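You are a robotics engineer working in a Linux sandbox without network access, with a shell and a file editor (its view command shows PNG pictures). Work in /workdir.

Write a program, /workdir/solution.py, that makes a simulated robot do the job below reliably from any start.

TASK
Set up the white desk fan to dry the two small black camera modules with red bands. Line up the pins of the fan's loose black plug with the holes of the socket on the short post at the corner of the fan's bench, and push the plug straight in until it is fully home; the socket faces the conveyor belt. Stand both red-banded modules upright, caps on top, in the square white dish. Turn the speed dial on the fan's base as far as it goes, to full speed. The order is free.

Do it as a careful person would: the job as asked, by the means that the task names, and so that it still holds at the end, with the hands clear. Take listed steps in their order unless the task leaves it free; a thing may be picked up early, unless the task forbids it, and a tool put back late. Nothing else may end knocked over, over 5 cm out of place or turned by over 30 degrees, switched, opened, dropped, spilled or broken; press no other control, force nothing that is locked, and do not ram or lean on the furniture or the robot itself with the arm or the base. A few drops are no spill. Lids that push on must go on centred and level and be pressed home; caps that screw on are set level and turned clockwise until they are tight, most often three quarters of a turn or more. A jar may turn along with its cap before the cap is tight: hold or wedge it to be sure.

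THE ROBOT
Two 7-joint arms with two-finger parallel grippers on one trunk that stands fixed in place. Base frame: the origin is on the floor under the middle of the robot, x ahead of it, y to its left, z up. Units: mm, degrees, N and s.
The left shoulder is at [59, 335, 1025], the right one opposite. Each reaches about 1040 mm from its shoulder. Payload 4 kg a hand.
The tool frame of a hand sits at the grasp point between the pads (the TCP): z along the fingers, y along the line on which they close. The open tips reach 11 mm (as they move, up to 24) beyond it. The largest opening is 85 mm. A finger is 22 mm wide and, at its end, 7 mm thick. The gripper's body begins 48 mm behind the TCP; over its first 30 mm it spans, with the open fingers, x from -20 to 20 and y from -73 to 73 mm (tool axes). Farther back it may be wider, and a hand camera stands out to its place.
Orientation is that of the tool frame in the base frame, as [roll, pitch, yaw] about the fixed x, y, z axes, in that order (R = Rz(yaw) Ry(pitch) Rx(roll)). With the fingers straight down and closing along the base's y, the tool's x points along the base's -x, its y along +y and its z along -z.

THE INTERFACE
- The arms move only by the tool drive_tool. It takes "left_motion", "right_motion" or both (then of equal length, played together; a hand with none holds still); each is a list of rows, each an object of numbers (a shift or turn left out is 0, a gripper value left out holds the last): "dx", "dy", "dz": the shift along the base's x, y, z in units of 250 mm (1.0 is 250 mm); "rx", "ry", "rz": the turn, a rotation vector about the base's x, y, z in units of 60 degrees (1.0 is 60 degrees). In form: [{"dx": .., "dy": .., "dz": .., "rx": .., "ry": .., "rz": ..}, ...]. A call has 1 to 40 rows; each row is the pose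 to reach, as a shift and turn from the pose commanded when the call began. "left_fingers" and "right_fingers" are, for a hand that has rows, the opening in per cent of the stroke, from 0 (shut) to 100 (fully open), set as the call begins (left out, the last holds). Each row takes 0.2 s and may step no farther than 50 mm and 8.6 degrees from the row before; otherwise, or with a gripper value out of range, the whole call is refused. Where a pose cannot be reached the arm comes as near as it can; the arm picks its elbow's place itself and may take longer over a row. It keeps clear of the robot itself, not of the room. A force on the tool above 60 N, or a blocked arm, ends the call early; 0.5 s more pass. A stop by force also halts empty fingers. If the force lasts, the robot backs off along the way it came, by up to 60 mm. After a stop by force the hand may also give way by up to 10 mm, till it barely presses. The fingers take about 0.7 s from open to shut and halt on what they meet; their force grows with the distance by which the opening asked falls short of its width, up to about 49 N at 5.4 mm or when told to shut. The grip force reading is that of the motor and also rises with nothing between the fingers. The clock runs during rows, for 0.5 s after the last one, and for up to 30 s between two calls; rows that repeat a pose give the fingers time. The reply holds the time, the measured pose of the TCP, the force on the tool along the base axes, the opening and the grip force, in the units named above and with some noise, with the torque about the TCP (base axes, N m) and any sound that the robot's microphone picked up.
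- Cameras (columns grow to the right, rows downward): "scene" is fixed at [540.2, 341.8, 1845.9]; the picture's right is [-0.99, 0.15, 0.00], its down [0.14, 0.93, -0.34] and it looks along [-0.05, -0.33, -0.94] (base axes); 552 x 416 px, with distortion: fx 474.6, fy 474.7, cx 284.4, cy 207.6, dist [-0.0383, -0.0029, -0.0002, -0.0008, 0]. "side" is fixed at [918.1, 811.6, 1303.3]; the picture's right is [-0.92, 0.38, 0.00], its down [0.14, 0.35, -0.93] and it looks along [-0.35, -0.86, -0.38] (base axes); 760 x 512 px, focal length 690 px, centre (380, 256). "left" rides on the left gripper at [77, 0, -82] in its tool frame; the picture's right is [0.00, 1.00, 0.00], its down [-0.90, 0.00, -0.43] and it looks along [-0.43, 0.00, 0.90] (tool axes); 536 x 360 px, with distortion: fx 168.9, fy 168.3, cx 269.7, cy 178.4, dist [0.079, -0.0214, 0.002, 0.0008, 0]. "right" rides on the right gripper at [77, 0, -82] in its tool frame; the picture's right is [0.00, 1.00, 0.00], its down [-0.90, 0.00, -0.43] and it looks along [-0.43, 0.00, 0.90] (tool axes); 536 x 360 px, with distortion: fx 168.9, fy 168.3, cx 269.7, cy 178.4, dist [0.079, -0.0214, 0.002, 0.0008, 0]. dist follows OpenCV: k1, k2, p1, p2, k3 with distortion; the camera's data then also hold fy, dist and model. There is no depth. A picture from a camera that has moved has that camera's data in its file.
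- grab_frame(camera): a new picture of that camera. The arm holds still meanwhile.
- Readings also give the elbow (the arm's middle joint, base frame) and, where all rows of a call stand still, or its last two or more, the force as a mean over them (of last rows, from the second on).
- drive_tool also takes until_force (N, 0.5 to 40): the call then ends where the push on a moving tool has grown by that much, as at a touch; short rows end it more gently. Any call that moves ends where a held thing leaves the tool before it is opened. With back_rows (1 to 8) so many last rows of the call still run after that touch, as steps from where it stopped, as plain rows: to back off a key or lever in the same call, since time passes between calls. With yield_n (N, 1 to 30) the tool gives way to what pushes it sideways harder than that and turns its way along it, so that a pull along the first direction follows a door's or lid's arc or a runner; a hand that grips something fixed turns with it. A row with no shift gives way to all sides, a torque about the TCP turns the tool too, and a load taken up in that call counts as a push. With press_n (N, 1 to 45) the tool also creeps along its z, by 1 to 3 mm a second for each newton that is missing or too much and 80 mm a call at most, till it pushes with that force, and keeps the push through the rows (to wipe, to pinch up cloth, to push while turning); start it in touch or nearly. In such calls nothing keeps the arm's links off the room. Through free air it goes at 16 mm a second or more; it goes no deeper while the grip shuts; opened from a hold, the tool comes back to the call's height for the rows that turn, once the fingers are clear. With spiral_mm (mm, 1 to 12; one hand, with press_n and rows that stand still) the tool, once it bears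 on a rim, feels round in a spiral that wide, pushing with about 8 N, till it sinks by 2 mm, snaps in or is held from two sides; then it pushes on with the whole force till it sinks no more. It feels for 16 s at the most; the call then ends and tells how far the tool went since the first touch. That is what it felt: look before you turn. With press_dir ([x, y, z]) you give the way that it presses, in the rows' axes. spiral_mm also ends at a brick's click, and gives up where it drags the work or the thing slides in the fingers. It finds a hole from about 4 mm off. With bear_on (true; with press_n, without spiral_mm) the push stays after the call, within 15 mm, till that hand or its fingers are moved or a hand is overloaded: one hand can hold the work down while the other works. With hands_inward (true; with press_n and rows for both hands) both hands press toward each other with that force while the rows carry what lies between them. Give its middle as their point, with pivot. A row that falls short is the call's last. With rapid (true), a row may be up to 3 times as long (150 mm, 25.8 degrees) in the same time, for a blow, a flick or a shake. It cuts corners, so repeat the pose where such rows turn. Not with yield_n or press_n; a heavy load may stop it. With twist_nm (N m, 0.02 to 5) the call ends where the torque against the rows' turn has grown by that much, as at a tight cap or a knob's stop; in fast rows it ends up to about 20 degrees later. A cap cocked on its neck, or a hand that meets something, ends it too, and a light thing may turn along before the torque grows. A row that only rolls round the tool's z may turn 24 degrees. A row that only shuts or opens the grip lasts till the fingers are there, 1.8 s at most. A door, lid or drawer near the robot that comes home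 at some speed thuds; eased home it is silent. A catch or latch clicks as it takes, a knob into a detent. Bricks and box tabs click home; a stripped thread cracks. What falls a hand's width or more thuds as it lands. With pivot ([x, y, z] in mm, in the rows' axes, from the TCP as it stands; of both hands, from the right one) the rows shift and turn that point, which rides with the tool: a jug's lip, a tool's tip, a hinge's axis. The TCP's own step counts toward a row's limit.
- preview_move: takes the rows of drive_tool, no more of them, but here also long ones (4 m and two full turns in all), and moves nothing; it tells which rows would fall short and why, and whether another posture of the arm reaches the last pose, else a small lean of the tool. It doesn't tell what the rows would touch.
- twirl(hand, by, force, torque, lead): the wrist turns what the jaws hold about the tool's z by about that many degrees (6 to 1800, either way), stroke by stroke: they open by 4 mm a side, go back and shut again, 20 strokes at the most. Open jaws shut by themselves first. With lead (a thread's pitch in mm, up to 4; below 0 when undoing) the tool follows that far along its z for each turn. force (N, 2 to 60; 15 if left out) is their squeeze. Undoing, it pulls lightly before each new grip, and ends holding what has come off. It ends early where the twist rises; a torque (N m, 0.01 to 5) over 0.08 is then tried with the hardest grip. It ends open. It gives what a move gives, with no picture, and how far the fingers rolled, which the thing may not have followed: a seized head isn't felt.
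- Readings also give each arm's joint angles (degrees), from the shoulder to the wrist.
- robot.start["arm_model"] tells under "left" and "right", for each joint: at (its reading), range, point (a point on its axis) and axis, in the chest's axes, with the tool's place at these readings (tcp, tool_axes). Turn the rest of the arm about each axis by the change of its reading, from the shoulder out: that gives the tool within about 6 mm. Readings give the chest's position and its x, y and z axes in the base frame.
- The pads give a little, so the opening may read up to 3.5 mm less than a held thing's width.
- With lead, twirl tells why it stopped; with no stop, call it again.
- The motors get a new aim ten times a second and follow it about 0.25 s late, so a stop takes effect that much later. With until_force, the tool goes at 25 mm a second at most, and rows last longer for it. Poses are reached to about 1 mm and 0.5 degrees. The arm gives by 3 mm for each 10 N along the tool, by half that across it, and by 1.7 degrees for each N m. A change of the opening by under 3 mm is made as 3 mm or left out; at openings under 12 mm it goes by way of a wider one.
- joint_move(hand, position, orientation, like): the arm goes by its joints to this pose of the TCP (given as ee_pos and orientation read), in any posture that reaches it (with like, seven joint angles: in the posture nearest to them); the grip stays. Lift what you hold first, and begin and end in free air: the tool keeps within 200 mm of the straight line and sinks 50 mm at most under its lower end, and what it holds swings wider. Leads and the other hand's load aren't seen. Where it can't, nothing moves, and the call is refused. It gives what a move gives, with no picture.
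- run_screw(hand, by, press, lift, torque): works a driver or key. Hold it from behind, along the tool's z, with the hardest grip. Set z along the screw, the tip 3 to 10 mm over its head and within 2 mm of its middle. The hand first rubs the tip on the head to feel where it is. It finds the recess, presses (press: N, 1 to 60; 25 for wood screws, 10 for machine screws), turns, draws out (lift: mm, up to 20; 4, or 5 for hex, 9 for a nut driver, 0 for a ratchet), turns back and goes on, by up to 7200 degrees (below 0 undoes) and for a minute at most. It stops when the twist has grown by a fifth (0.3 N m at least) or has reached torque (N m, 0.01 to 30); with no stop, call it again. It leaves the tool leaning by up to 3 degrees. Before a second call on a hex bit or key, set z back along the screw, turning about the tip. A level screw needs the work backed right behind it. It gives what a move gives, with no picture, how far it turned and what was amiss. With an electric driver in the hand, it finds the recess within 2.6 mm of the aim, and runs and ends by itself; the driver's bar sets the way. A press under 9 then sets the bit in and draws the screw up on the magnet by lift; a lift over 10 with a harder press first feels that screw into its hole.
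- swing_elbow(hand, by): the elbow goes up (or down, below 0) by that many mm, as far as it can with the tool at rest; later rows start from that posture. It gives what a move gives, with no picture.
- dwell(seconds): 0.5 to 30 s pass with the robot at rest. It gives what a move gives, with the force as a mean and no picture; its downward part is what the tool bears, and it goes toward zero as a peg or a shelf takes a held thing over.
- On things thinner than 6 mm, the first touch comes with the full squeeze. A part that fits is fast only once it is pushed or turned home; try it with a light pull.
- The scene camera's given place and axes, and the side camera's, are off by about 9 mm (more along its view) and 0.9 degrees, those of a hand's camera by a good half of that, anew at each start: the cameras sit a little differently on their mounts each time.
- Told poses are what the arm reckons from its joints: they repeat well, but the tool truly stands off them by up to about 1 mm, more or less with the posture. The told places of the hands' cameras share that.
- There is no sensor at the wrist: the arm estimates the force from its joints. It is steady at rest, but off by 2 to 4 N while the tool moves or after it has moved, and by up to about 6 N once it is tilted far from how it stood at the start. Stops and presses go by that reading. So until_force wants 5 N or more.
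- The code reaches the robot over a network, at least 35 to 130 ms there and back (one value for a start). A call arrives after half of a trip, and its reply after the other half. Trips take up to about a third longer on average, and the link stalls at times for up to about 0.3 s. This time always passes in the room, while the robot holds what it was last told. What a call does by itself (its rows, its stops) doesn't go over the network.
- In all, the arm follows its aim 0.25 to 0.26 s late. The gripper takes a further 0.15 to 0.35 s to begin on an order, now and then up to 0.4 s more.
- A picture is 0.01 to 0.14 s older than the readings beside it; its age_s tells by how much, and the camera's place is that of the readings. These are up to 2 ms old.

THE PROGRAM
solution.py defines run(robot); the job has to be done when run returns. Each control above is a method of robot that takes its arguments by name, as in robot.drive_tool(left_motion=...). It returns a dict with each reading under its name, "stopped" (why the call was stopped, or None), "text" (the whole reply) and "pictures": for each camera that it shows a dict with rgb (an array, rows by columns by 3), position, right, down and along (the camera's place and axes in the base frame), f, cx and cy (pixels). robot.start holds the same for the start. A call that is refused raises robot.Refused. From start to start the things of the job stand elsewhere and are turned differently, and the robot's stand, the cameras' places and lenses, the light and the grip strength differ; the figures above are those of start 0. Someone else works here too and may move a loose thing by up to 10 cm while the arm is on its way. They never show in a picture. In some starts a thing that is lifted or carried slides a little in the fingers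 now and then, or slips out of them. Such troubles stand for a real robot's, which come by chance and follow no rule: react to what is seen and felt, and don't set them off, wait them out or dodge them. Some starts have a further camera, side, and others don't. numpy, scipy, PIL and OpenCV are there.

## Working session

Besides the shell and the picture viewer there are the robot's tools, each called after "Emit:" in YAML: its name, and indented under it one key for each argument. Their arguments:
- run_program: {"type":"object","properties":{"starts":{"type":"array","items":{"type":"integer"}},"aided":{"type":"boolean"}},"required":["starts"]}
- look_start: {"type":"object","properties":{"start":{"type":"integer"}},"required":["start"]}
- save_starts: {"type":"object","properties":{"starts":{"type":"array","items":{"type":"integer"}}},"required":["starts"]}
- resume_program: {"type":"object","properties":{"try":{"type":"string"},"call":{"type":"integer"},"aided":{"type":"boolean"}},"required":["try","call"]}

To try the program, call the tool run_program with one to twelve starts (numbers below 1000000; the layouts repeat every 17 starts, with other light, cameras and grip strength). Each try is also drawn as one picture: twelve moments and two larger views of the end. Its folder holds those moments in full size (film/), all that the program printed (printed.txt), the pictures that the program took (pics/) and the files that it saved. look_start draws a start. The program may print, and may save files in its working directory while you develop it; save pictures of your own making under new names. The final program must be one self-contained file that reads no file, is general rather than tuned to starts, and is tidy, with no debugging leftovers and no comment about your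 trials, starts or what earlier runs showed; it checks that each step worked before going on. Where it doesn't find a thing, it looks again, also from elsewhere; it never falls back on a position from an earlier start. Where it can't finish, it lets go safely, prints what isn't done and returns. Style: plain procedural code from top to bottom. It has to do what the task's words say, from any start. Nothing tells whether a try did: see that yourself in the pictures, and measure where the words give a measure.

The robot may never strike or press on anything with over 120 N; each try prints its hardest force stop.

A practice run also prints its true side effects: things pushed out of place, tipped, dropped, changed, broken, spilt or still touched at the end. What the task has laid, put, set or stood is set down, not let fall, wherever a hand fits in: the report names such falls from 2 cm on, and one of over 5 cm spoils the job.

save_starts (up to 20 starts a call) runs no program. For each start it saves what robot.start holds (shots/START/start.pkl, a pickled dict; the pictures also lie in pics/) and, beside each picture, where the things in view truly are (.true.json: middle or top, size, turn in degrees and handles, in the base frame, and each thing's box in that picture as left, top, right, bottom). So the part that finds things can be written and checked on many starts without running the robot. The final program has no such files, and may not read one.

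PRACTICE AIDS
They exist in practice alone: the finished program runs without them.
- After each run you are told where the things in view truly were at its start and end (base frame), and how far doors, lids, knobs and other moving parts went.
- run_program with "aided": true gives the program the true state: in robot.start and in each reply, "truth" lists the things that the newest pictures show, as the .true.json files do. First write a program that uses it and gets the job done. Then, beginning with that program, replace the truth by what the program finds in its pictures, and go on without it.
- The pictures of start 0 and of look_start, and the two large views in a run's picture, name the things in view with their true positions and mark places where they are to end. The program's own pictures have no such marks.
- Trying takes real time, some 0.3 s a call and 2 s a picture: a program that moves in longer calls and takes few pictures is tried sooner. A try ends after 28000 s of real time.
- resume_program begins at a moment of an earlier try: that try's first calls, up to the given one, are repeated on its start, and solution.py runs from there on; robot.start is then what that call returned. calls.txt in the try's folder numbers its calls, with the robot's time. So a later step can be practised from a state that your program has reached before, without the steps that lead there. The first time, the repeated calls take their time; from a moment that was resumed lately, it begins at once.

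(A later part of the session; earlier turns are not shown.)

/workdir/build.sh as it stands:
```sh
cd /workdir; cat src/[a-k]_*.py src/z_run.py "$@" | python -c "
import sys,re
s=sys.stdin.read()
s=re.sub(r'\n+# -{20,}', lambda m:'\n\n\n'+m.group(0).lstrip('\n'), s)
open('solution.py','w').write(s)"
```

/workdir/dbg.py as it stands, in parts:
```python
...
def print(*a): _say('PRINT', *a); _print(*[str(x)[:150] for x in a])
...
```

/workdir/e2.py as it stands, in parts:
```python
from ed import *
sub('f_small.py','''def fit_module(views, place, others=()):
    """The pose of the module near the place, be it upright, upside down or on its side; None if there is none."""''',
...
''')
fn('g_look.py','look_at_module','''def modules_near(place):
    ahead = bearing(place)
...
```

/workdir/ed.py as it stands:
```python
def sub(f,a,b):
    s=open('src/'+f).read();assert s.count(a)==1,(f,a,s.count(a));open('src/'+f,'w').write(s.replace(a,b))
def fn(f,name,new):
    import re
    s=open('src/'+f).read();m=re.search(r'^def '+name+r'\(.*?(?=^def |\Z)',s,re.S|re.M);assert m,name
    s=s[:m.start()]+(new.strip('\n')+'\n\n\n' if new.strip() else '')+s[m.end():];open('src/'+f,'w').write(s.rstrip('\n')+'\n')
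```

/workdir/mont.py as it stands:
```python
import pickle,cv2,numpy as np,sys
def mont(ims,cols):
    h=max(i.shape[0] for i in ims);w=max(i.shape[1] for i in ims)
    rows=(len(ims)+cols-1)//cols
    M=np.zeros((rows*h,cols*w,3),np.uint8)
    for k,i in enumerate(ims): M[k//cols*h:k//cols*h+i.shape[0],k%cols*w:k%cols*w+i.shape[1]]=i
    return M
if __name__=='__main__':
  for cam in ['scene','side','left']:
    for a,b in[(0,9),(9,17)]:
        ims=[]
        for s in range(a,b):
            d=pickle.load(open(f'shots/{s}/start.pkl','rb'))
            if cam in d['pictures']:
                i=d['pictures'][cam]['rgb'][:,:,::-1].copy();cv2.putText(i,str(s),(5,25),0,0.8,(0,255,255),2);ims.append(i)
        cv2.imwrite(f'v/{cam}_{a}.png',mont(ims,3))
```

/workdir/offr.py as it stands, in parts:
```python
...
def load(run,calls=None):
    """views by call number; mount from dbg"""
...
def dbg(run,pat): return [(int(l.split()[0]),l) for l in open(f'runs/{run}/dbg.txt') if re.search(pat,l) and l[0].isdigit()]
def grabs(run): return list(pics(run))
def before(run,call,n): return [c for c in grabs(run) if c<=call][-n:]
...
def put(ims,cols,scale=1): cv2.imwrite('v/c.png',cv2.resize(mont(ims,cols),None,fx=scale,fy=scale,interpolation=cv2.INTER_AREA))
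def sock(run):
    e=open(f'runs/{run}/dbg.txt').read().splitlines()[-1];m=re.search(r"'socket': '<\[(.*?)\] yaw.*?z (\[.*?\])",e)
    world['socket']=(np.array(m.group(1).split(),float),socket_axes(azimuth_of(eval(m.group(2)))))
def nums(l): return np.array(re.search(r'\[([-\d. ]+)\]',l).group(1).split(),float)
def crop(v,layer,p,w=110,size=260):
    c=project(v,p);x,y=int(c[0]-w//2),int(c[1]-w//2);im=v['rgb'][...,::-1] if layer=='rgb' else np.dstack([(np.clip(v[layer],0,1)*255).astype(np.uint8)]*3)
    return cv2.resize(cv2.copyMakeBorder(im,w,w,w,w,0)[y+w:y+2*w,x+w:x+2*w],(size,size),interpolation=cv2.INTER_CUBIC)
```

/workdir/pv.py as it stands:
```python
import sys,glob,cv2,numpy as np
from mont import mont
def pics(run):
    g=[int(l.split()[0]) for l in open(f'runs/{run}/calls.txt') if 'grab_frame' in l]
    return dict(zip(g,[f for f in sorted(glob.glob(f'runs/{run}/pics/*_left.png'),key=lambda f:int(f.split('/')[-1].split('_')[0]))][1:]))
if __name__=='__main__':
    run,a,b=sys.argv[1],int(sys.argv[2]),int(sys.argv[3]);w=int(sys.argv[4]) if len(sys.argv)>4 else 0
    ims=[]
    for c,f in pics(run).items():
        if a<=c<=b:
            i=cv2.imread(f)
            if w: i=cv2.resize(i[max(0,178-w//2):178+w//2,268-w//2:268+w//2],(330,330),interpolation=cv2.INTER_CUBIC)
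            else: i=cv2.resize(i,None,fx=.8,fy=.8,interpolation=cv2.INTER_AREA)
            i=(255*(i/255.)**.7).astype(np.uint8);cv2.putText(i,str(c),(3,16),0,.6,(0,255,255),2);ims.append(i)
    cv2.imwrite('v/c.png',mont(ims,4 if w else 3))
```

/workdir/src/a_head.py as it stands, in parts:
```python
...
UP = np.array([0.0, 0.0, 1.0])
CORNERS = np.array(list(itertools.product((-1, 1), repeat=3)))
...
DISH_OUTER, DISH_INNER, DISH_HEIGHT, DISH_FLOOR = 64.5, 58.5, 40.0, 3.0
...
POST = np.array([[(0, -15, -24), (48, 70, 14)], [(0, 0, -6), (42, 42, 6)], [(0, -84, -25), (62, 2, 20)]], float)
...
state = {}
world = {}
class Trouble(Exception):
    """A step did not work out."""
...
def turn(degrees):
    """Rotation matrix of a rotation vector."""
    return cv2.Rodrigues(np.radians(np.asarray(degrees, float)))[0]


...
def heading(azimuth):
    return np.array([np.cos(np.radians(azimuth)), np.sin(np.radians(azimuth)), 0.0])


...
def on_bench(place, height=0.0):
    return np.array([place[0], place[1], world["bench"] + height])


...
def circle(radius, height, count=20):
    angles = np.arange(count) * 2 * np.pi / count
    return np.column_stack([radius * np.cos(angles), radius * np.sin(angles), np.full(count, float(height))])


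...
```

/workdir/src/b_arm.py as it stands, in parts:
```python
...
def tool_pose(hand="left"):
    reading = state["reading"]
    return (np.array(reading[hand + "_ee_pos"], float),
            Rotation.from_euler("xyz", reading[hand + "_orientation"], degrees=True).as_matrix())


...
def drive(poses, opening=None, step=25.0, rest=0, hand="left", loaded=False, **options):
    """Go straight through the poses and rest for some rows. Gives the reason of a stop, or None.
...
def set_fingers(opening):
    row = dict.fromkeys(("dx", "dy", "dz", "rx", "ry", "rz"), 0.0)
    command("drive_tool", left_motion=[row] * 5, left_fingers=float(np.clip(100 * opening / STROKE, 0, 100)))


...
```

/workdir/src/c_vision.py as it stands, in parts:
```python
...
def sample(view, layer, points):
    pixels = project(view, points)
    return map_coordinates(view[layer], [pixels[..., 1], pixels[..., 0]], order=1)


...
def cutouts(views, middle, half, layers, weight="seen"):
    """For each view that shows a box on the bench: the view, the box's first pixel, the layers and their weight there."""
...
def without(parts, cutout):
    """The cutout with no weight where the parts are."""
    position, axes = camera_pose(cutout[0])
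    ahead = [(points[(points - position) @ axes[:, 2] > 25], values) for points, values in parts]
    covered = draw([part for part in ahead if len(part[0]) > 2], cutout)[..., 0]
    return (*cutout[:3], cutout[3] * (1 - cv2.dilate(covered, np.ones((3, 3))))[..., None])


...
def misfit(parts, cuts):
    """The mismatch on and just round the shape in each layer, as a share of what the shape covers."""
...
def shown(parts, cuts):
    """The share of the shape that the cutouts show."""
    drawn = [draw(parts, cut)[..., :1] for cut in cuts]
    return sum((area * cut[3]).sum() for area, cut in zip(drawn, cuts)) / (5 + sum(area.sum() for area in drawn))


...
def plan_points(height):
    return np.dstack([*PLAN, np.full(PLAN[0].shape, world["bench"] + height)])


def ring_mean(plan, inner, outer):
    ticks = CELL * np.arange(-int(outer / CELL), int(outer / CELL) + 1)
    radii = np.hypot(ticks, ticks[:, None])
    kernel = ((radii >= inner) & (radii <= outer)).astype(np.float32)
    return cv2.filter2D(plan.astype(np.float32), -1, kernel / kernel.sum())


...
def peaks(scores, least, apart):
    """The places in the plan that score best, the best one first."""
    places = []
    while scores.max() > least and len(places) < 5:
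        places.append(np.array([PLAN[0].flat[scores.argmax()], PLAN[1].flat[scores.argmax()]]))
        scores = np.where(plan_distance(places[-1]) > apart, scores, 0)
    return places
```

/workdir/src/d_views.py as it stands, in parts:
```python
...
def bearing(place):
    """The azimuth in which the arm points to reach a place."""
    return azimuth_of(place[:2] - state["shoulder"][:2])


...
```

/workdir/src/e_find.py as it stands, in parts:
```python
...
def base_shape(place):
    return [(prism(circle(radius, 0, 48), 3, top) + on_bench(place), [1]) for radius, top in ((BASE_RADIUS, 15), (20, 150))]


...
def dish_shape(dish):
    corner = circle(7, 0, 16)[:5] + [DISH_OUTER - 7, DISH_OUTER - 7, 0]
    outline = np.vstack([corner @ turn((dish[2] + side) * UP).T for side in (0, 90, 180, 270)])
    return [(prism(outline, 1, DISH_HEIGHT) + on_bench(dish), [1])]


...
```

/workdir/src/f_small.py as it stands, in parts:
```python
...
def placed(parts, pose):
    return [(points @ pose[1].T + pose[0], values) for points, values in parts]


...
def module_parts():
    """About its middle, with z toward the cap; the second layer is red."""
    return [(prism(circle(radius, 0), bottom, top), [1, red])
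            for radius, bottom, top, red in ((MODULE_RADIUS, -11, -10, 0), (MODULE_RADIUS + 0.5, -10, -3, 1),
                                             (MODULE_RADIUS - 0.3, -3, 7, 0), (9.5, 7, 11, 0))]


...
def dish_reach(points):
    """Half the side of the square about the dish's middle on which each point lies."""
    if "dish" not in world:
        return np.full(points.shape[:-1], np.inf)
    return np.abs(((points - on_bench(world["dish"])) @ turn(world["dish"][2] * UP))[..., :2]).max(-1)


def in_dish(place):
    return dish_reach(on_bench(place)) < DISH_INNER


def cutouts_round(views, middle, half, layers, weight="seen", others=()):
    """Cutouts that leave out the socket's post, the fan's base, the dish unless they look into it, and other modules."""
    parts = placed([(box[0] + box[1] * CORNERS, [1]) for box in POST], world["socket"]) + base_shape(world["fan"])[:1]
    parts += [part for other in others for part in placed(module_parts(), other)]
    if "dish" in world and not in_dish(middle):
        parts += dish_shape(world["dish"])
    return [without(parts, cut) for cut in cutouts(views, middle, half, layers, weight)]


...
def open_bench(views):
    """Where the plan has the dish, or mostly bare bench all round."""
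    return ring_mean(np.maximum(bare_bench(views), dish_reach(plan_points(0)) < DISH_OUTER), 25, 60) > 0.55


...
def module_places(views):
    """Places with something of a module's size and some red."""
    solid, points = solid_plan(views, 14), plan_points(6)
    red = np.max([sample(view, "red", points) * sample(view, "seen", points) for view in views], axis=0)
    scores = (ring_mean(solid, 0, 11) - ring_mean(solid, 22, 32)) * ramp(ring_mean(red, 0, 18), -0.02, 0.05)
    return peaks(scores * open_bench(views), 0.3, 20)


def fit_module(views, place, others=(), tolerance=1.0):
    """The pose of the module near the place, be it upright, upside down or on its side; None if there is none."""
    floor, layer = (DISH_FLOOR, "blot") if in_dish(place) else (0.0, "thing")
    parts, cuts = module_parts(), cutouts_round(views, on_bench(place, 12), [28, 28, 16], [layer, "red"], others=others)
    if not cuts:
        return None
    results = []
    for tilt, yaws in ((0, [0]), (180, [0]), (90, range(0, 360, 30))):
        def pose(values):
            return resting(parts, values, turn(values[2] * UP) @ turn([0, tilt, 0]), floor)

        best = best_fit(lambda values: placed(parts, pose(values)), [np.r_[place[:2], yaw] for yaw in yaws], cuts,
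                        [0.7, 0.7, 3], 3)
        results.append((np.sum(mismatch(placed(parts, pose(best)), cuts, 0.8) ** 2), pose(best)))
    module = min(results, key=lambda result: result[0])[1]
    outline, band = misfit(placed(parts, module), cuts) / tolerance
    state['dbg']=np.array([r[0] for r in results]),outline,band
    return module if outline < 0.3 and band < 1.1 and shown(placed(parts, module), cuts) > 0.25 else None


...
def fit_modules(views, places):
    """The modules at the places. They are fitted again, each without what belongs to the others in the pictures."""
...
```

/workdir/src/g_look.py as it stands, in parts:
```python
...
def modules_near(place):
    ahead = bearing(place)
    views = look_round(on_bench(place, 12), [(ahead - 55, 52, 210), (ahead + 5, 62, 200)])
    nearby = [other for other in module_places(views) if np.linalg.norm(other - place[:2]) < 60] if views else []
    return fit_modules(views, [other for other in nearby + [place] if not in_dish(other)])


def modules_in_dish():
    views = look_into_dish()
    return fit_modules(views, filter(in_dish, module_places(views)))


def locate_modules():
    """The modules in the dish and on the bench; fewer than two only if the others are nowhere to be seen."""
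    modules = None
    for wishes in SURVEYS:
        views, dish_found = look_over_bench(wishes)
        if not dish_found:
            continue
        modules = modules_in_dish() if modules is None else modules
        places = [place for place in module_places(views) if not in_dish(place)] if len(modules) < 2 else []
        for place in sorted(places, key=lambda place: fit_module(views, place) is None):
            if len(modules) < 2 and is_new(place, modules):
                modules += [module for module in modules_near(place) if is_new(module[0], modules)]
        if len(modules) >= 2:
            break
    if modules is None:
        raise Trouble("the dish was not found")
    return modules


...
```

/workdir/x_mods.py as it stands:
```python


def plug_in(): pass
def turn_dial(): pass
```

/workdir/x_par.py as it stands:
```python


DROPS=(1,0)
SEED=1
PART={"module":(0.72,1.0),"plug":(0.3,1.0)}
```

View /workdir/v/c.png

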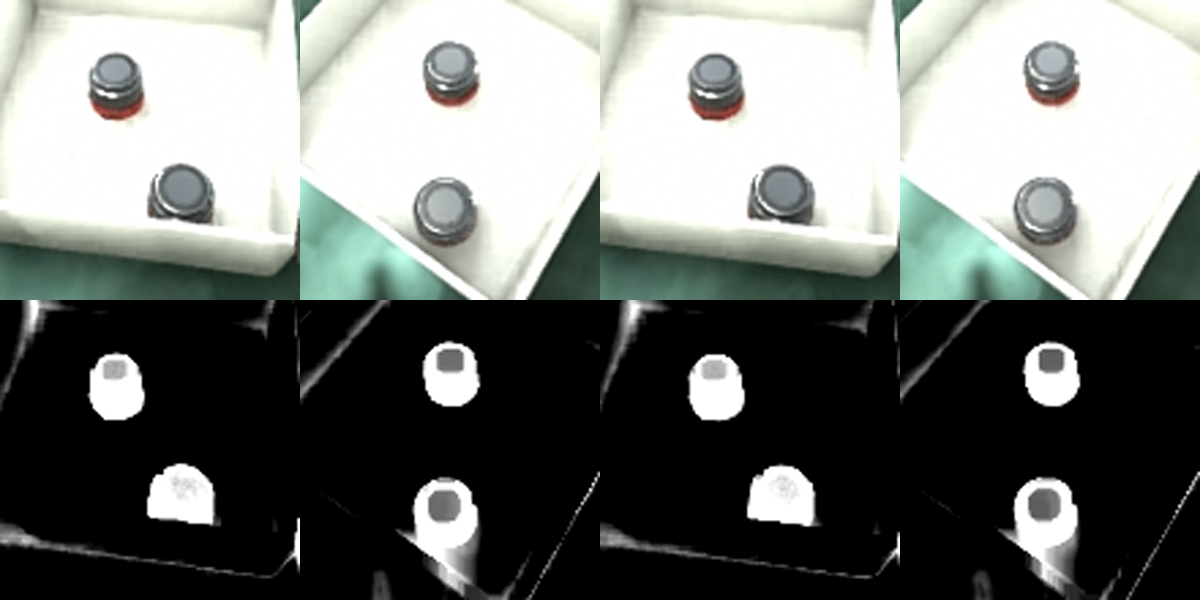

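```bash
cd /workdir && cat > e4.py <<'E'
from ed import *
fn('f_small.py','cutouts_round','''def dish_surround():
    """A flat frame round the dish's opening; what lies in the dish is seen through that opening alone."""
    strip = [DISH_INNER + 30, 0, DISH_HEIGHT] + [30, DISH_INNER + 60, 0] * CORNERS
    return [(on_bench(world["dish"]) + strip @ turn((world["dish"][2] + side) * UP).T, [1]) for side in (0, 90, 180, 270)]


def cutouts_round(views, middle, half, layers, weight="seen", others=()):
    """Cutouts that leave out the socket's post, the fan's base, other modules, and the dish or all that is round it."""
    parts = placed([(box[0] + box[1] * CORNERS, [1]) for box in POST], world["socket"]) + base_shape(world["fan"])[:1]
    parts += [part for other in others for part in placed(module_parts(), other)]
    if "dish" in world:
        parts += dish_surround() if in_dish(middle) else dish_shape(world["dish"])
    return [without(parts, cut) for cut in cutouts(views, middle, half, layers, weight)]
''')
sub('f_small.py','''    """Places with something of a module's size and some red."""''','''    """Places on the bench with something of a module's size and some red."""''')
sub('f_small.py','''    return peaks(scores * open_bench(views), 0.3, 20)
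''','''    return peaks(scores * open_bench(views) * (dish_reach(points) > DISH_OUTER), 0.3, 20)


def dark_places_in_dish(views):
    points = plan_points(18)
    dark = np.mean([sample(view, "blot", points) * sample(view, "seen", points) for view in views], axis=0)
    return peaks(ring_mean(dark, 0, 11) * (dish_reach(points) < DISH_INNER - 8), 0.4, 20)
''')
sub('g_look.py','filter(in_dish, module_places(views))','dark_places_in_dish(views)')
sub('g_look.py','[other for other in nearby + [place] if not in_dish(other)]','nearby + [place]')
sub('g_look.py','[place for place in module_places(views) if not in_dish(place)] if len(modules) < 2 else []','module_places(views) if len(modules) < 2 else []')
E
python e4.py; cat > q5.py <<'E'
exec(open('offr.py').read())
import os
runs=sys.argv[1:];n=0
for run in runs:
    L=[l.rstrip() for l in open(f'runs/{run}/dbg.txt')];todo=[]
    G=grabs(run)
    for c,l in dbg(run,r' fit_dish \['):
        cs=before(run,c,2);fs=pics(run);D=nums(l)
        P=[json.load(open(fs[k][:-3]+'json')) for k in cs]
        if all(np.linalg.norm(np.array(p['position'])[:2]+np.array(p['along'])[:2]*(775-p['position'][2])/p['along'][2]-D[:2])<40 for p in P): todo.append((c,cs,D))
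    V=load(run,[k for _,cs,_ in todo for k in cs]);sock(run);world['fan']=nums(dbg(run,r'fit_fan \[')[-1][1]);out=[]
    for c,cs,D in todo[:7]:
        world['dish']=D;views=[V[k] for k in cs];P=dark_places_in_dish(views);M=fit_modules(views,P)
        out.append(f"{len(P)}:"+''.join('U' if m[1][2,2]>.7 else 'D' if m[1][2,2]<-.7 else 'L' for m in M)+(f"({state['dbg'][1]:.2f},{state['dbg'][2]:.2f})" if M else ''))
    print(run,*out,flush=True)
E
(OMP_NUM_THREADS=1 python q5.py $(cd runs; ls -d 029_* 028_start{0,3} 025_*) > o1.txt 2>&1 & OMP_NUM_THREADS=1 python q5.py $(cd runs; ls -d 027_* 023_*) > o2.txt 2>&1; wait); cat o1.txt o2.txt
```

```text
025_start33 1: 2:U(0.03,0.35) 4:UU(0.04,0.32) 3:UU(0.04,0.34)
025_start34 1: 2:U(0.04,0.30) 4:UU(0.05,0.35) 4:UU(0.05,0.38)
025_start35 2: 3:U(0.04,0.36) 4:UU(0.03,0.32) 4:UU(0.03,0.32)
025_start36 1: 2:U(0.03,0.32) 4:UU(0.05,0.33) 4:UU(0.06,0.34)
025_start41 2: 3:U(0.05,0.36) 4:UU(0.09,0.32) 4:UU(0.11,0.30)
025_start46 1: 2:U(0.05,0.30) 4:UU(0.08,0.28) 4:UU(0.09,0.34)
025_start47 0: 0: 0: 0: 0: 0: 0:
025_start55 1: 2:U(0.02,0.36) 4:UU(0.04,0.35) 4:UU(0.04,0.33)
028_start0 1: 1: 2:L(0.05,0.09) 2:L(0.04,0.10) 2:L(0.04,0.09) 2:L(0.05,0.09) 2:L(0.05,0.09)
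028_start3 1: 1:L(0.05,0.21) 1:L(0.06,0.21) 1:L(0.06,0.22) 1:L(0.06,0.21) 1:L(0.06,0.21) 1:L(0.06,0.21)
029_start0 1: 1: 2:U(0.05,0.34) 3:UU(0.03,0.34) 3:UU(0.02,0.37)
029_start12 1: 1: 3:U(0.04,0.31) 4:UU(0.05,0.23) 4:UU(0.04,0.24)
029_start15 1: 2:U(0.04,0.30) 4:UU(0.04,0.24) 4:UU(0.04,0.25)
029_start3 0: 1:U(0.09,0.37) 2:UU(0.10,0.39) 2:UU(0.11,0.36) 2:UU(0.09,0.36) 2:UU(0.10,0.45) 2:UU(0.09,0.35)
029_start5 2: 3:U(0.07,0.39) 4:UU(0.08,0.33) 4:UU(0.06,0.39)
029_start8 2: 3:UL(0.24,0.81) 3:U(0.10,0.34) 5:UUL(0.26,0.77) 5:UU(0.02,0.00)
023_start18 2:L(0.23,0.72) 4:UL(0.23,0.67) 3:UL(0.22,0.73) 3:UL(0.23,0.65) 3:UL(0.22,0.70) 3:UL(0.23,0.65) 3:UL(0.23,0.68)
023_start20 2: 3:U(0.04,0.29) 3:UU(0.05,0.26) 3:UU(0.06,0.25)
023_start22 2: 3:U(0.06,0.27) 5:UU(0.05,0.26) 5:UU(0.05,0.29)
023_start25 1: 2:U(0.06,0.29) 4:UU(0.04,0.32) 4:UU(0.04,0.32)
023_start26 1: 3:U(0.06,0.33) 3:U(0.06,0.32) 2:U(0.05,0.30) 5:UU(0.06,0.32) 5:UU(0.05,0.31)
023_start28 2: 1: 2:U(0.04,0.20) 3:UU(0.04,0.22) 3:UU(0.04,0.28)
023_start31 1: 2:U(0.04,0.32) 2:U(0.03,0.31) 4:UU(0.04,0.31) 4:UU(0.05,0.34)
023_start38 0: 1:U(0.04,0.28) 1:U(0.03,0.24) 1:U(0.03,0.29) 1:U(0.03,0.30) 1:U(0.04,0.29) 1:U(0.03,0.29)
027_start37 1: 2:U(0.04,0.35) 4:UU(0.06,0.33) 5:UU(0.06,0.35)
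027_start39 1: 2:U(0.03,0.32) 4:UU(0.04,0.34) 4:UU(0.03,0.31)
027_start40 2: 2:U(0.02,0.28) 3:UU(0.03,0.21) 5:UU(0.04,0.23)
027_start42 1: 2:U(0.03,0.41) 3:UU(0.04,0.39) 4:UU(0.04,0.36)
027_start43 2: 5:U(0.07,0.28) 5:UU(0.10,0.24) 5:UU(0.10,0.25)
027_start44 0: 2:U(0.02,0.28) 3:UU(0.06,0.32) 4:UU(0.05,0.26)
027_start45 1: 2:U(0.04,0.30) 4:UU(0.04,0.29) 4:UU(0.05,0.30)
027_start47 1: 1:U(0.02,0.25) 5:UU(0.03,0.21) 4:UU(0.04,0.27)
027_start48 1: 2:U(0.04,0.22) 2:U(0.04,0.21) 4:UU(0.04,0.26) 3:UU(0.05,0.24)
027_start49 1: 2:U(0.05,0.28) 4:UU(0.05,0.26) 4:UU(0.06,0.27)
027_start58 0: 2:U(0.03,0.28) 4:UU(0.03,0.27) 3:UU(0.03,0.23)
027_start64 0: 1:U(0.02,0.32) 2:UU(0.06,0.25) 2:UU(0.03,0.30)
```

```bash
cd /workdir && cat > q4.py <<'E'
exec(open('offr.py').read())
ims=[];B=[]
for run,c in (('029_start8',85),('023_start18',None),('027_start43',None)):
    if c is None: c=[c for c,l in dbg(run,r' fit_dish \[')][1]
    cs=before(run,c,2);V=load(run,cs);sock(run)
    world['dish']=nums(dbg(run,r'fit_dish \[')[1][1])
    ims+=[crop(V[c],'rgb',on_bench(world['dish'],20),170,220) for c in cs];B+=[crop(V[c],'blot',on_bench(world['dish'],20),170,220) for c in cs]
put(ims+B,6)
E
python q4.py
```

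```text
(no output)
```

View /workdir/v/c.png

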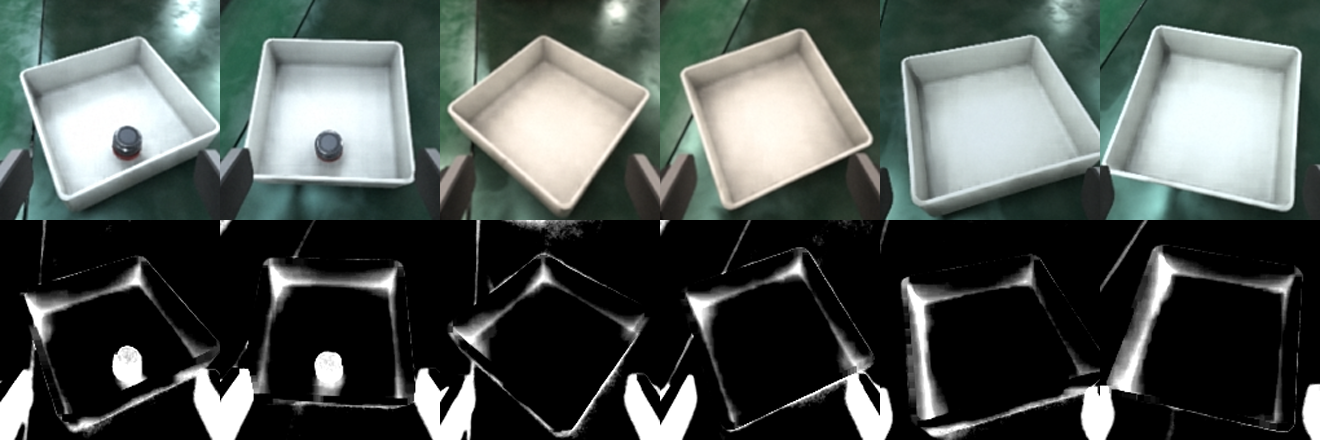

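```bash
cd /workdir && cat > q6.py <<'E'
exec(open('offr.py').read())
for run in sys.argv[1:]:
    todo=[];fs=pics(run)
    for c,l in dbg(run,r' fit_dish \['):
        cs=before(run,c,2);D=nums(l)
        P=[json.load(open(fs[k][:-3]+'json')) for k in cs]
        if all(np.linalg.norm(np.array(p['position'])[:2]+np.array(p['along'])[:2]*(775-p['position'][2])/p['along'][2]-D[:2])<40 for p in P): todo.append((c,cs,D))
    todo=todo[:1]+todo[2:3]
    V=load(run,[k for _,cs,_ in todo for k in cs]);out=[]
    for c,cs,D in todo:
        world['dish']=D;views=[V[k] for k in cs];o=[]
        for p in dark_places_in_dish(views):
            pts=on_bench(p,18)+np.vstack([circle(r,0) for r in (4,7,9,11)])
            g=[np.percentile(sample(v,'grey',pts),15)/np.median(sample(v,'grey',on_bench(D,3)+circle(30,0))) for v in views]
            o.append(('c' if dish_reach(on_bench(p))>44 else 'M')+f"{100*np.mean(g):.0f}")
        out.append(' '.join(o))
    print(run[4:],' | '.join(out),end=' ;; ',flush=True)
E
(OMP_NUM_THREADS=1 python q6.py $(cd runs; ls -d 029_* 028_start{0,3} 025_*) > o1.txt 2>&1 & OMP_NUM_THREADS=1 python q6.py $(cd runs; ls -d 027_* 023_*) > o2.txt 2>&1; wait); cat o1.txt o2.txt
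```

```text
start33 c53 | M21 M32 c51 M39 ;; start34 c43 | M30 M23 c44 M51 ;; start35 c53 c56 | M35 M26 c53 c57 ;; start36 c50 | M35 M31 c51 M29 ;; start41 c49 c46 | M26 M24 c52 c53 ;; start46 c41 | M25 M30 M25 c45 ;; start47  |  ;; start55 c54 | M33 M32 M25 c53 ;; start0 c44 | c20 c44 ;; start3 c59 | M25 ;; start0 c45 | M30 c47 ;; start12 c40 | M31 c37 M31 ;; start15 c35 | M34 M27 c39 M27 ;; start3  | M30 M39 ;; start5 c45 c51 | M28 M26 c48 c53 ;; start8 c36 c44 | M24 c38 c45 ;; start18 c47 c47 | M32 c50 c49 ;; start20 c47 c54 | M32 M22 c51 ;; start22 c45 c55 | M25 M32 c49 c56 M52 ;; start25 c42 | M35 M26 c43 M29 ;; start26 c35 | M26 c34 c50 ;; start28 c46 c58 | M33 c50 ;; start31 c38 | M31 c39 ;; start38  | M26 ;; start37 c49 | M35 M20 c51 M51 ;; start39 c46 | M31 M27 c48 M47 ;; start40 c42 c56 | M24 M32 c50 ;; start42 c47 | M39 M27 c46 ;; start43 c31 c48 | M23 M31 c34 M37 c49 ;; start44  | M31 M21 M38 ;; start45 c50 | M29 M34 c51 M26 ;; start47 c51 | M30 M29 c51 c43 M28 ;; start48 c40 | M31 c39 ;; start49 c45 | M33 M32 M32 c43 ;; start58  | M29 M29 c56 M27 ;; start64  | M25 M35 ;; 
```

```bash
cd /workdir && cat > e5.py <<'E'
from ed import *
sub('f_small.py','''floor, layer = (DISH_FLOOR, "blot") if in_dish(place) else (0.0, "thing")''','''floor, layer, limit = (DISH_FLOOR, "blot", 0.36) if in_dish(place) else (0.0, "thing", 0.6)''')
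sub('f_small.py','''    outline, band = misfit(placed(parts, module), cuts) / tolerance
    state['dbg']=np.array([r[0] for r in results]),outline,band
    return module if outline < 0.3 and band < 1.1 and shown(placed(parts, module), cuts) > 0.25 else None
''','''    shape = placed(parts, module)
    state.setdefault('dbg',[]).append((round(float(misfit(shape, cuts) @ [1, 0.33]),2),tolerance))
    return module if misfit(shape, cuts) @ [1, 0.33] < tolerance * limit and shown(shape, cuts) > 0.25 else None
''')
s=open('q5.py').read().replace('''(f"({state['dbg'][1]:.2f},{state['dbg'][2]:.2f})" if M else '')''','''str([a for a,t in state.pop('dbg',[]) if t==1]).replace(' ','').replace('0.','')''').replace("todo[:7]","todo[:3]");open('q5.py','w').write(s)
E
python e5.py; (OMP_NUM_THREADS=1 python q5.py $(cd runs; ls -d 029_* 028_start{0,3} 025_*) > o1.txt 2>&1 & OMP_NUM_THREADS=1 python q5.py $(cd runs; ls -d 027_* 023_*) > o2.txt 2>&1; wait); cat o1.txt o2.txt | cut -c10- | tr '\n' ';'
```

```text
33 1:[26] 2:U[14] 4:UU[12,15];34 1:[91] 2:U[14] 4:UU[17,16];35 2:[01] 3:U[15] 4:UU[16,14];36 1:[07] 2:U[14] 4:UU[15,16];41 2:[] 3:U[17] 4:UU[2,2];46 1:[21] 2:U[15] 4:UU[17,17];47 0:[] 0:[] 0:[];55 1:[24] 2:U[14] 4:UU[15,16];0 1:[78] 1:[96] 2:L[08];3 1:[] 1:L[13] 1:L[13];0 1:[98] 1:[94] 2:U[16];12 1:[38] 1:[38] 3:U[15];15 1:[02] 2:U[14] 4:UU[14,12];3 0:[] 1:U[21] 2:UU[19,23];5 2:[] 3:U[2] 4:UU[13,19];8 2:[] 3:U[22,5] 3:U[21];18 2:[46] 4:U[2,45] 3:U[18,46];20 2:[] 3:U[14] 3:UU[15,14];22 2:[] 3:U[15] 5:UU[11,14];25 1:[29] 2:U[15] 4:UU[16,14];26 1:[11] 3:U[17] 3:U[17];28 2:[] 1:[16] 2:U[1];31 1:[34] 2:U[14] 2:U[14];38 0:[] 1:U[13] 1:U[11];37 1:[06] 2:U[15] 4:UU[16,17];39 1:[11] 2:U[14] 4:UU[16,15];40 2:[] 2:U[11] 3:UU[09,1];42 1:[03] 2:U[17] 3:UU[15,17];43 2:[] 5:U[16] 5:UU[16,19];44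 0:[] 2:U[11] 3:UU[16,16];45 1:[06] 2:U[14] 4:UU[13,14];47 1:[05] 1:U[11] 5:UU[15,1];48 1:[51] 2:U[11] 2:U[11];49 1:[39] 2:U[15] 4:UU[13,14];58 0:[] 2:U[12] 4:UU[14,12];64 0:[] 1:U[13] 2:UU[13,14];
```

```bash
cd /workdir && python - <<'E'
from ed import *
sub('f_small.py','''    return module if misfit(shape, cuts) @ [1, 0.33] < tolerance * limit and shown(shape, cuts) > 0.25 else None
''','''    matches = misfit(shape, cuts) @ [1, 0.33] < tolerance * limit and shown(shape, cuts) > 0.25
    return module if matches and not DISH_INNER - 7 < dish_reach(module[0]) < DISH_OUTER + 7 else None
''')
E
cat replay.py; ls snap_* x_* | tr '\n' ' '; sed -n 106,112p runs/028_start0/calls.txt | tr '\n' ';'
```

```text
"""replay(run, upto, code=None): run a program on the logged replies; returns its globals at that call."""
import pickle,cv2,sys,os,base64,zlib,numpy as np
from pv import pics
class Stop(BaseException):pass
def replay(run,upto,code=None):
    st,L=pickle.load(open(f'/workdir/runs/{run}/log.pkl','rb'));P=pics(run)
    for c,p in st['pictures'].items(): p['rgb']=cv2.imread(f'runs/{run}/pics/000_{c}.png')[...,::-1].copy()
    src=open(code or f'runs/{run}/solution.py').read().split('import pickle, time, traceback')[0]
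    G={};exec(compile(src,'sol','exec'),G)
    class R:
        start=st;i=0;n=0
        class Refused(Exception):pass
        def __getattr__(s,name):
            def f(**k):
                if s.i>=upto: raise Stop
                n,k0,o=L[s.i];s.i+=1;assert n==name,(s.i,n,name)
                if isinstance(o,str): raise s.Refused(o)
                s.n+=1
                if n=='grab_frame':
                    g=sum(1 for x in L[:s.i] if x[0]=='grab_frame');o['pictures']['left']['rgb']=cv2.imread(list(P.values())[g-1])[...,::-1].copy()
                return o
            return f
    r=R()
    try:G['run'](r)
    except Stop:
        tb=sys.exc_info()[2];G['_locals']={}
        while tb: G['_locals'][tb.tb_frame.f_code.co_name]=dict(tb.tb_frame.f_locals);tb=tb.tb_next
    return G
if __name__=='__main__':
    run,upto=sys.argv[1],int(sys.argv[2]);G=replay(run,upto)
    S={k:v for k,v in G['state'].items() if k not in('robot','hands','reading','dbg')}
    X={k:v for f in G['_locals'].values() for k,v in f.items() if k in('grip','way','plug','module','modules','others','goal')}
    blob=base64.b64encode(zlib.compress(pickle.dumps((S,G['world'],X)))).decode()
    open(f'snap_{run}_{upto}.py','w').write(f'''

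def restore(robot):
    import pickle,zlib,base64
    S,W,X=pickle.loads(zlib.decompress(base64.b64decode("{blob}")))
    state.update(S,robot=robot,reading=robot.start,hands={{}});world.update(W);return X
''');print(len(blob),list(X))
snap_015_start12_296.py snap_015_start3_82.py snap_015_start8_128.py snap_019_start15_138.py snap_019_start15_139.py snap_019_start38_225.py snap_019_start3_139.py snap_019_start8_138.py snap_019_start8_139.py snap_023_start38_389.py snap_025_start47_61.py x_drop.py x_grip.py x_h.py x_mods.py x_par.py x_push.py x_relay.py x_see.py 106 226.7 s drive_tool;107 228.7 s drive_tool;108 230.5 s drive_tool;109 232.9 s drive_tool;110 235.8 s joint_move;111 238.7 s joint_move;112 238.8 s grab_frame;
```

```bash
cd /workdir && cat > x_drop2.py <<'E'


_carry = carry
_left = [1]
def carry(poses, **options):
    if state["held"]["name"] != "module" or not _left[0] or len(poses) != 2:
        return _carry(poses, **options)
    _left[0] -= 1
    rng = np.random.default_rng(int(state["robot"].start["pictures"]["left"]["rgb"].sum()) + SEED)
    _carry(poses, **options)
    here = tool_pose()
    spot = on_bench(world["dish"]) + 30 * heading(bearing(world["dish"]) + 180 + rng.uniform(-100, 100))
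    drive([(np.r_[spot[:2], here[0][2] + 10], here[1] @ turn([0, 0, rng.choice([-1, 1]) * 35]) @ turn([0, -25, 0]))], rest=2)
    set_fingers(45)
    print("TEST DROP", tool_pose()[0].round())
    state["held"] = None
    raise Trouble("slipped")
E
bash build.sh dbg.py x_par.py x_drop2.py x_mods.py; cat > mr.sh <<'E'
for d in runs/$1_*; do echo == $d; grep "PRINT\|fit_modules\|plan_\|nudge\| relay" $d/dbg.txt | grep -v "fit_modules \[\]" | sed 's/ \[(.*//; s/ yaw [-0-9]*//g; s/t=[0-9]* //; s/PRINT //; s/stand_modules: //' | cut -c1-150 | awk '/TEST DROP/{n++} n>=1' | sed -n 3,${2:-16}p; done
E
```

```text
(no output)
```

Emit:
run_program:
  starts: [0,2,4,9,14]
  aided: true

```text
start 0: the program ran to its end; ended at 358 s after 164 calls; force stops 0; side effects: none; picture: runs/030_start0/film.png
truly, at the start (base frame, mm): desk fan plug middle [523.0, 122.0, 780.0], turned -83.0 degrees; socket middle [387.0, 34.0, 845.0], turned 135.0 degrees; red-banded reject module middle [672.0, 177.0, 770.0], turned 135.0 degrees; weighing dish top [857.0, 65.0, 763.0], turned 74.0 degrees; red-banded reject module middle [580.0, 226.0, 770.0], turned 135.0 degrees; desk fan speed dial middle [705.0, -98.0, 807.0], turned to 0.0 degrees (shut 0.0, open 120.0); desk fan vanes middle [678.0, -108.0, 1025.0], turned to -0.0 degrees (shut 0.0, open 180.0); round cap middle [580.0, 226.0, 777.0], turned 135.0 degrees; desk fan middle [639.0, -122.0, 959.0], turned 110.0 degrees; desk fan cord middle [507.0, 46.0, 774.0]; round cap middle [672.0, 177.0, 777.0], turned 135.0 degrees
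truly, at the end (base frame, mm): desk fan plug middle [523.0, 122.0, 780.0], turned -83.0 degrees; socket middle [387.0, 34.0, 845.0], turned 135.0 degrees; red-banded reject module middle [838.0, 71.0, 774.0], turned 152.0 degrees; weighing dish top [857.0, 65.0, 763.0], turned 74.0 degrees; red-banded reject module middle [877.0, 59.0, 774.0], turned 134.0 degrees; desk fan speed dial middle [705.0, -98.0, 807.0], turned to 0.0 degrees (shut 0.0, open 120.0); desk fan cord middle [507.0, 46.0, 774.0]; desk fan vanes middle [678.0, -108.0, 1025.0], turned to -0.0 degrees (shut 0.0, open 180.0)
truly, parts that move: desk fan speed dial turns from 0 (shut) to 120 (open) degrees: 0 at the start, 0 to 0 on the way, 0 at the end; desk fan vanes turns from 0 (shut) to 180 (open) degrees: -0 at the start, -0 to -0 on the way, -0 at the end; belt speed dial turns from 0 (shut) to 180 (open) degrees: 0 at the start, 0 to 0 on the way, 0 at the end
TEST DROP [842.  81. 849.]
stand_modules: slipped
All done.

start 2: the program ran to its end; ended at 262 s after 119 calls; force stops 0; side effects: reject module was dropped, not set down; picture: runs/030_start2/film.png
truly, at the start (base frame, mm): desk fan plug middle [567.0, 129.0, 781.0], turned -47.0 degrees; socket middle [423.0, -1.0, 845.0], turned 135.0 degrees; red-banded reject module middle [707.0, 141.0, 770.0], turned 135.0 degrees; weighing dish top [855.0, 32.0, 763.0], turned 0.0 degrees; red-banded reject module middle [615.0, 191.0, 770.0], turned 135.0 degrees; desk fan speed dial middle [740.0, -133.0, 807.0], turned to 0.0 degrees (shut 0.0, open 120.0); desk fan vanes middle [713.0, -143.0, 1025.0], turned to -0.0 degrees (shut 0.0, open 180.0); desk fan middle [674.0, -157.0, 959.0], turned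 110.0 degrees
truly, at the end (base frame, mm): desk fan plug middle [567.0, 129.0, 781.0], turned -47.0 degrees; socket middle [423.0, -1.0, 845.0], turned 135.0 degrees; red-banded reject module middle [828.0, 40.0, 774.0], turned 156.0 degrees; weighing dish top [855.0, 32.0, 763.0], turned 0.0 degrees; red-banded reject module middle [866.0, 23.0, 774.0], turned 155.0 degrees; desk fan speed dial middle [740.0, -133.0, 807.0], turned to 0.0 degrees (shut 0.0, open 120.0)
truly, parts that move: desk fan speed dial turns from 0 (shut) to 120 (open) degrees: 0 at the start, 0 to 0 on the way, 0 at the end; desk fan vanes turns from 0 (shut) to 180 (open) degrees: -0 at the start, -0 to -0 on the way, -0 at the end; belt speed dial turns from 0 (shut) to 180 (open) degrees: 0 at the start, 0 to 0 on the way, 0 at the end; tester hood turns from 0 (shut) to 105 (open) degrees: -0 at the start, -0 to -0 on the way, -0 at the end
TEST DROP [830.  34. 848.]
stand_modules: slipped
All done.

start 4: the program ran to its end; ended at 730 s after 300 calls; force stops 0; side effects: reject module tipped; picture: runs/030_start4/film.png
truly, at the start (base frame, mm): desk fan plug middle [724.0, 90.0, 778.0], turned -159.0 degrees; socket middle [352.0, -1.0, 845.0], turned 135.0 degrees; red-banded reject module middle [636.0, 141.0, 770.0], turned 135.0 degrees; weighing dish top [882.0, -59.0, 763.0], turned -152.0 degrees; red-banded reject module middle [544.0, 191.0, 770.0], turned 135.0 degrees; desk fan speed dial middle [669.0, -133.0, 807.0], turned to 0.0 degrees (shut 0.0, open 120.0); desk fan vanes middle [643.0, -143.0, 1025.0], turned to -0.0 degrees (shut 0.0, open 180.0); round cap middle [544.0, 191.0, 777.0], turned 135.0 degrees; desk fan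 middle [604.0, -157.0, 959.0], turned 110.0 degrees; round cap middle [636.0, 141.0, 777.0], turned 135.0 degrees
truly, at the end (base frame, mm): desk fan plug middle [724.0, 90.0, 778.0], turned -159.0 degrees; socket middle [352.0, -1.0, 845.0], turned 135.0 degrees; red-banded reject module middle [845.0, -25.0, 777.0], turned -46.0 degrees; weighing dish top [882.0, -59.0, 763.0], turned -152.0 degrees; red-banded reject module middle [544.0, 191.0, 770.0], turned 135.0 degrees; desk fan speed dial middle [669.0, -133.0, 807.0], turned to 0.0 degrees (shut 0.0, open 120.0); round cap middle [544.0, 191.0, 777.0], turned 135.0 degrees; desk fan vanes middle [643.0, -143.0, 1025.0], turned to -0.0 degrees (shut 0.0, open 180.0)
truly, parts that move: desk fan speed dial turns from 0 (shut) to 120 (open) degrees: 0 at the start, 0 to 0 on the way, 0 at the end; desk fan vanes turns from 0 (shut) to 180 (open) degrees: -0 at the start, -0 to -0 on the way, -0 at the end; belt speed dial turns from 0 (shut) to 180 (open) degrees: 0 at the start, 0 to 0 on the way, 0 at the end; emergency stop knob slides from 0 (shut) to 7 (open) mm: 0 at the start, 0 to 0 on the way, 0 at the end; belt main switch turns from 0 (shut) to 90 (open) degrees: 0 at the start, 0 to 0 on the way, 0 at the end
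TEST DROP [866. -45. 850.]
stand_modules: slipped
stand_modules: the hand cannot get at the module
stand_modules: the hand cannot get at the module
stand_modules: the hand cannot get at the module
stand_modules: the hand cannot get at the module
stand_modules: the hand cannot get at the module
stand_modules: the hand cannot get at the module
stand_modules: the hand cannot get at the module
stand_modules: the hand cannot get at the module
stand_modules: the hand cannot get at the module
Not done: the two modules standing in the dish

start 9: the program ran to its end; ended at 264 s after 118 calls; force stops 0; side effects: none; picture: runs/030_start9/film.png
truly, at the start (base frame, mm): desk fan plug middle [537.0, 172.0, 780.0], turned -107.0 degrees; socket middle [352.0, 69.0, 845.0], turned 135.0 degrees; red-banded reject module middle [636.0, 212.0, 770.0], turned 135.0 degrees; weighing dish top [809.0, 74.0, 763.0], turned 54.0 degrees; red-banded reject module middle [544.0, 262.0, 770.0], turned 135.0 degrees; desk fan speed dial middle [669.0, -63.0, 807.0], turned to 0.0 degrees (shut 0.0, open 120.0); desk fan vanes middle [643.0, -72.0, 1025.0], turned to -0.0 degrees (shut 0.0, open 180.0); desk fan middle [604.0, -87.0, 959.0], turned 110.0 degrees; desk fan cord middle [497.0, 105.0, 774.0]; round cap middle [544.0, 262.0, 777.0], turned 135.0 degrees
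truly, at the end (base frame, mm): desk fan plug middle [537.0, 172.0, 780.0], turned -107.0 degrees; socket middle [352.0, 69.0, 845.0], turned 135.0 degrees; red-banded reject module middle [771.0, 69.0, 774.0], turned 156.0 degrees; weighing dish top [809.0, 74.0, 763.0], turned 54.0 degrees; red-banded reject module middle [822.0, 69.0, 774.0], turned 135.0 degrees; desk fan speed dial middle [669.0, -63.0, 807.0], turned to 0.0 degrees (shut 0.0, open 120.0); round cap middle [771.0, 69.0, 781.0], turned 156.0 degrees; round cap middle [822.0, 69.0, 781.0], turned 135.0 degrees; weighing dish middle [809.0, 74.0, 780.0], turned 54.0 degrees; desk fan vanes middle [643.0, -72.0, 1025.0], turned to -0.0 degrees (shut 0.0, open 180.0); desk fan middle [604.0, -87.0, 959.0], turned 110.0 degrees; desk fan cord middle [497.0, 105.0, 774.0]; dirty cardboard pad middle [1089.0, -156.0, 971.0], turned 136.0 degrees; cardboard pad middle [1095.0, -156.0, 964.0], turned 139.0 degrees
truly, parts that move: desk fan speed dial turns from 0 (shut) to 120 (open) degrees: 0 at the start, 0 to 0 on the way, 0 at the end; desk fan vanes turns from 0 (shut) to 180 (open) degrees: -0 at the start, -0 to -0 on the way, -0 at the end; belt speed dial turns from 0 (shut) to 180 (open) degrees: 0 at the start, 0 to 0 on the way, 0 at the end; belt main switch turns from 0 (shut) to 90 (open) degrees: 0 at the start, 0 to 0 on the way, 0 at the end; emergency stop knob slides from 0 (shut) to 7 (open) mm: 0 at the start, 0 to 0 on the way, 0 at the end; belt stop button slides from 0 (shut) to 4 (open) mm: -0 at the start, -0 to -0 on the way, -0 at the end; belt start button slides from 0 (shut) to 4 (open) mm: -0 at the start, -0 to -0 on the way, -0 at the end
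TEST DROP [780.  72. 850.]
stand_modules: slipped
All done.

start 14: the program ran to its end; ended at 280 s after 127 calls; force stops 0; side effects: reject module was dropped, not set down; picture: runs/030_start14/film.png
truly, at the start (base frame, mm): desk fan plug middle [576.0, 137.0, 781.0], turned 42.0 degrees; socket middle [387.0, 34.0, 845.0], turned 135.0 degrees; red-banded reject module middle [672.0, 177.0, 770.0], turned 135.0 degrees; weighing dish top [856.0, 78.0, 763.0], turned -37.0 degrees; red-banded reject module middle [580.0, 226.0, 770.0], turned 135.0 degrees; desk fan speed dial middle [705.0, -98.0, 807.0], turned to 0.0 degrees (shut 0.0, open 120.0); desk fan vanes middle [678.0, -108.0, 1025.0], turned to -0.0 degrees (shut 0.0, open 180.0); desk fan middle [639.0, -122.0, 959.0], turned 110.0 degrees; desk fan cord middle [581.0, 59.0, 791.0]; round cap middle [580.0, 226.0, 777.0], turned 135.0 degrees; round cap middle [672.0, 177.0, 777.0], turned 135.0 degrees
truly, at the end (base frame, mm): desk fan plug middle [576.0, 137.0, 781.0], turned 42.0 degrees; socket middle [387.0, 34.0, 845.0], turned 135.0 degrees; red-banded reject module middle [832.0, 82.0, 774.0], turned 148.0 degrees; weighing dish top [856.0, 78.0, 763.0], turned -37.0 degrees; red-banded reject module middle [871.0, 78.0, 774.0], turned 135.0 degrees; desk fan speed dial middle [705.0, -98.0, 807.0], turned to 0.0 degrees (shut 0.0, open 120.0); desk fan cord middle [581.0, 59.0, 791.0]
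truly, parts that move: desk fan speed dial turns from 0 (shut) to 120 (open) degrees: 0 at the start, 0 to 0 on the way, 0 at the end; desk fan vanes turns from 0 (shut) to 180 (open) degrees: -0 at the start, -0 to -0 on the way, -0 at the end; belt speed dial turns from 0 (shut) to 180 (open) degrees: 0 at the start, 0 to 0 on the way, 0 at the end; belt main switch turns from 0 (shut) to 90 (open) degrees: 0 at the start, 0 to 0 on the way, 0 at the end; belt stop button slides from 0 (shut) to 4 (open) mm: -0 at the start, -0 to -0 on the way, -0 at the end; belt start button slides from 0 (shut) to 4 (open) mm: -0 at the start, -0 to -0 on the way, -0 at the end; tester hood turns from 0 (shut) to 105 (open) degrees: -0 at the start, -0 to -0 on the way, -0 at the end; emergency stop knob slides from 0 (shut) to 7 (open) mm: 0 at the start, 0 to 0 on the way, 0 at the end
TEST DROP [837.  83. 848.]
stand_modules: slipped
All done.
```

```bash
cd /workdir && bash mr.sh 030 14
```

```text
== runs/030_start0
81 fit_modules [<[837.2  74.7 774.4] z [0.0, 0.0, 1.0]>]
89 fit_modules [<[580.5 226.2 771.4] z [0.0, 0.0, 1.0]>]
89 plan_move_to_dish True 
109 fit_modules [<[835.1  77.3 774.4] z [0.0, 0.0, -1.0]>, <[878.2  59.  774.4] z [0.0, 0.0, 1.0]>]
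109 plan_relay True 
121 relay [617.  261.  771.4] 
128 fit_modules [<[618.9 260.8 771.4] z [0.0, 0.0, 1.0]>]
128 plan_move_to_dish True 
147 fit_modules [<[877.7  58.5 774.4] z [0.0, 0.0, 1.0]>, <[838.8  71.  774.4] z [0.0, 0.0, 1.0]>]
161 fit_modules [<[878.3  58.3 774.4] z [0.0, 0.0, 1.0]>, <[839.1  71.  774.4] z [0.0, 0.0, 1.0]>]
164 All done.
== runs/030_start14
84 fit_modules [<[831.7  81.1 774.5] z [0.0, 0.0, 1.0]>]
92 fit_modules [<[579.9 226.4 771.5] z [0.0, 0.0, 1.0]>]
92 plan_move_to_dish True 
111 fit_modules [<[831.8  81.1 774.5] z [0.0, 0.0, 1.0]>, <[871.1  77.4 774.5] z [0.0, 0.0, 1.0]>]
125 fit_modules [<[831.8  81.2 774.5] z [0.0, 0.0, 1.0]>, <[871.1  77.5 774.5] z [0.0, 0.0, 1.0]>]
127 All done.
== runs/030_start2
79 fit_modules [<[827.2  39.8 774.2] z [0.0, 0.0, 1.0]>]
85 fit_modules [<[614.4 190.9 771.2] z [0.0, 0.0, 1.0]>]
85 plan_move_to_dish True 
103 fit_modules [<[866.6  22.8 774.2] z [0.0, 0.0, 1.0]>, <[827.6  40.3 774.2] z [0.0, 0.0, 1.0]>]
117 fit_modules [<[827.3  40.1 774.2] z [0.0, 0.0, 1.0]>, <[866.4  22.8 774.2] z [0.0, 0.0, 1.0]>]
119 All done.
== runs/030_start4
83 fit_modules [<[843.9 -26.9 776.3] z [-0.7, -0.72, 0.0]>]
91 fit_modules [<[544.9 191.  771.3] z [0.0, 0.0, 1.0]>]
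91 plan_relay False 
91 the hand cannot get at the module
109 fit_modules [<[843.7 -27.  776.3] z [-0.7, -0.72, 0.0]>]
117 fit_modules [<[544.9 190.9 771.3] z [0.0, 0.0, 1.0]>]
117 plan_relay False 
117 the hand cannot get at the module
135 fit_modules [<[843.9 -27.  776.3] z [-0.69, -0.72, 0.0]>]
143 fit_modules [<[545.1 190.9 771.3] z [0.0, 0.0, 1.0]>]
143 plan_relay False 
143 the hand cannot get at the module
== runs/030_start9
80 fit_modules [<[770.   67.7 774. ] z [0.0, 0.0, 1.0]>]
87 fit_modules [<[543.5 261.8 771. ] z [0.0, 0.0, 1.0]>]
87 plan_move_to_dish True 
105 fit_modules [<[821.9  67.5 774. ] z [0.0, 0.0, 1.0]>, <[769.9  67.7 774. ] z [0.0, 0.0, 1.0]>]
117 fit_modules [<[822.2  67.5 774. ] z [0.0, 0.0, 1.0]>, <[770.   67.8 774. ] z [0.0, 0.0, 1.0]>]
118 All done.
```

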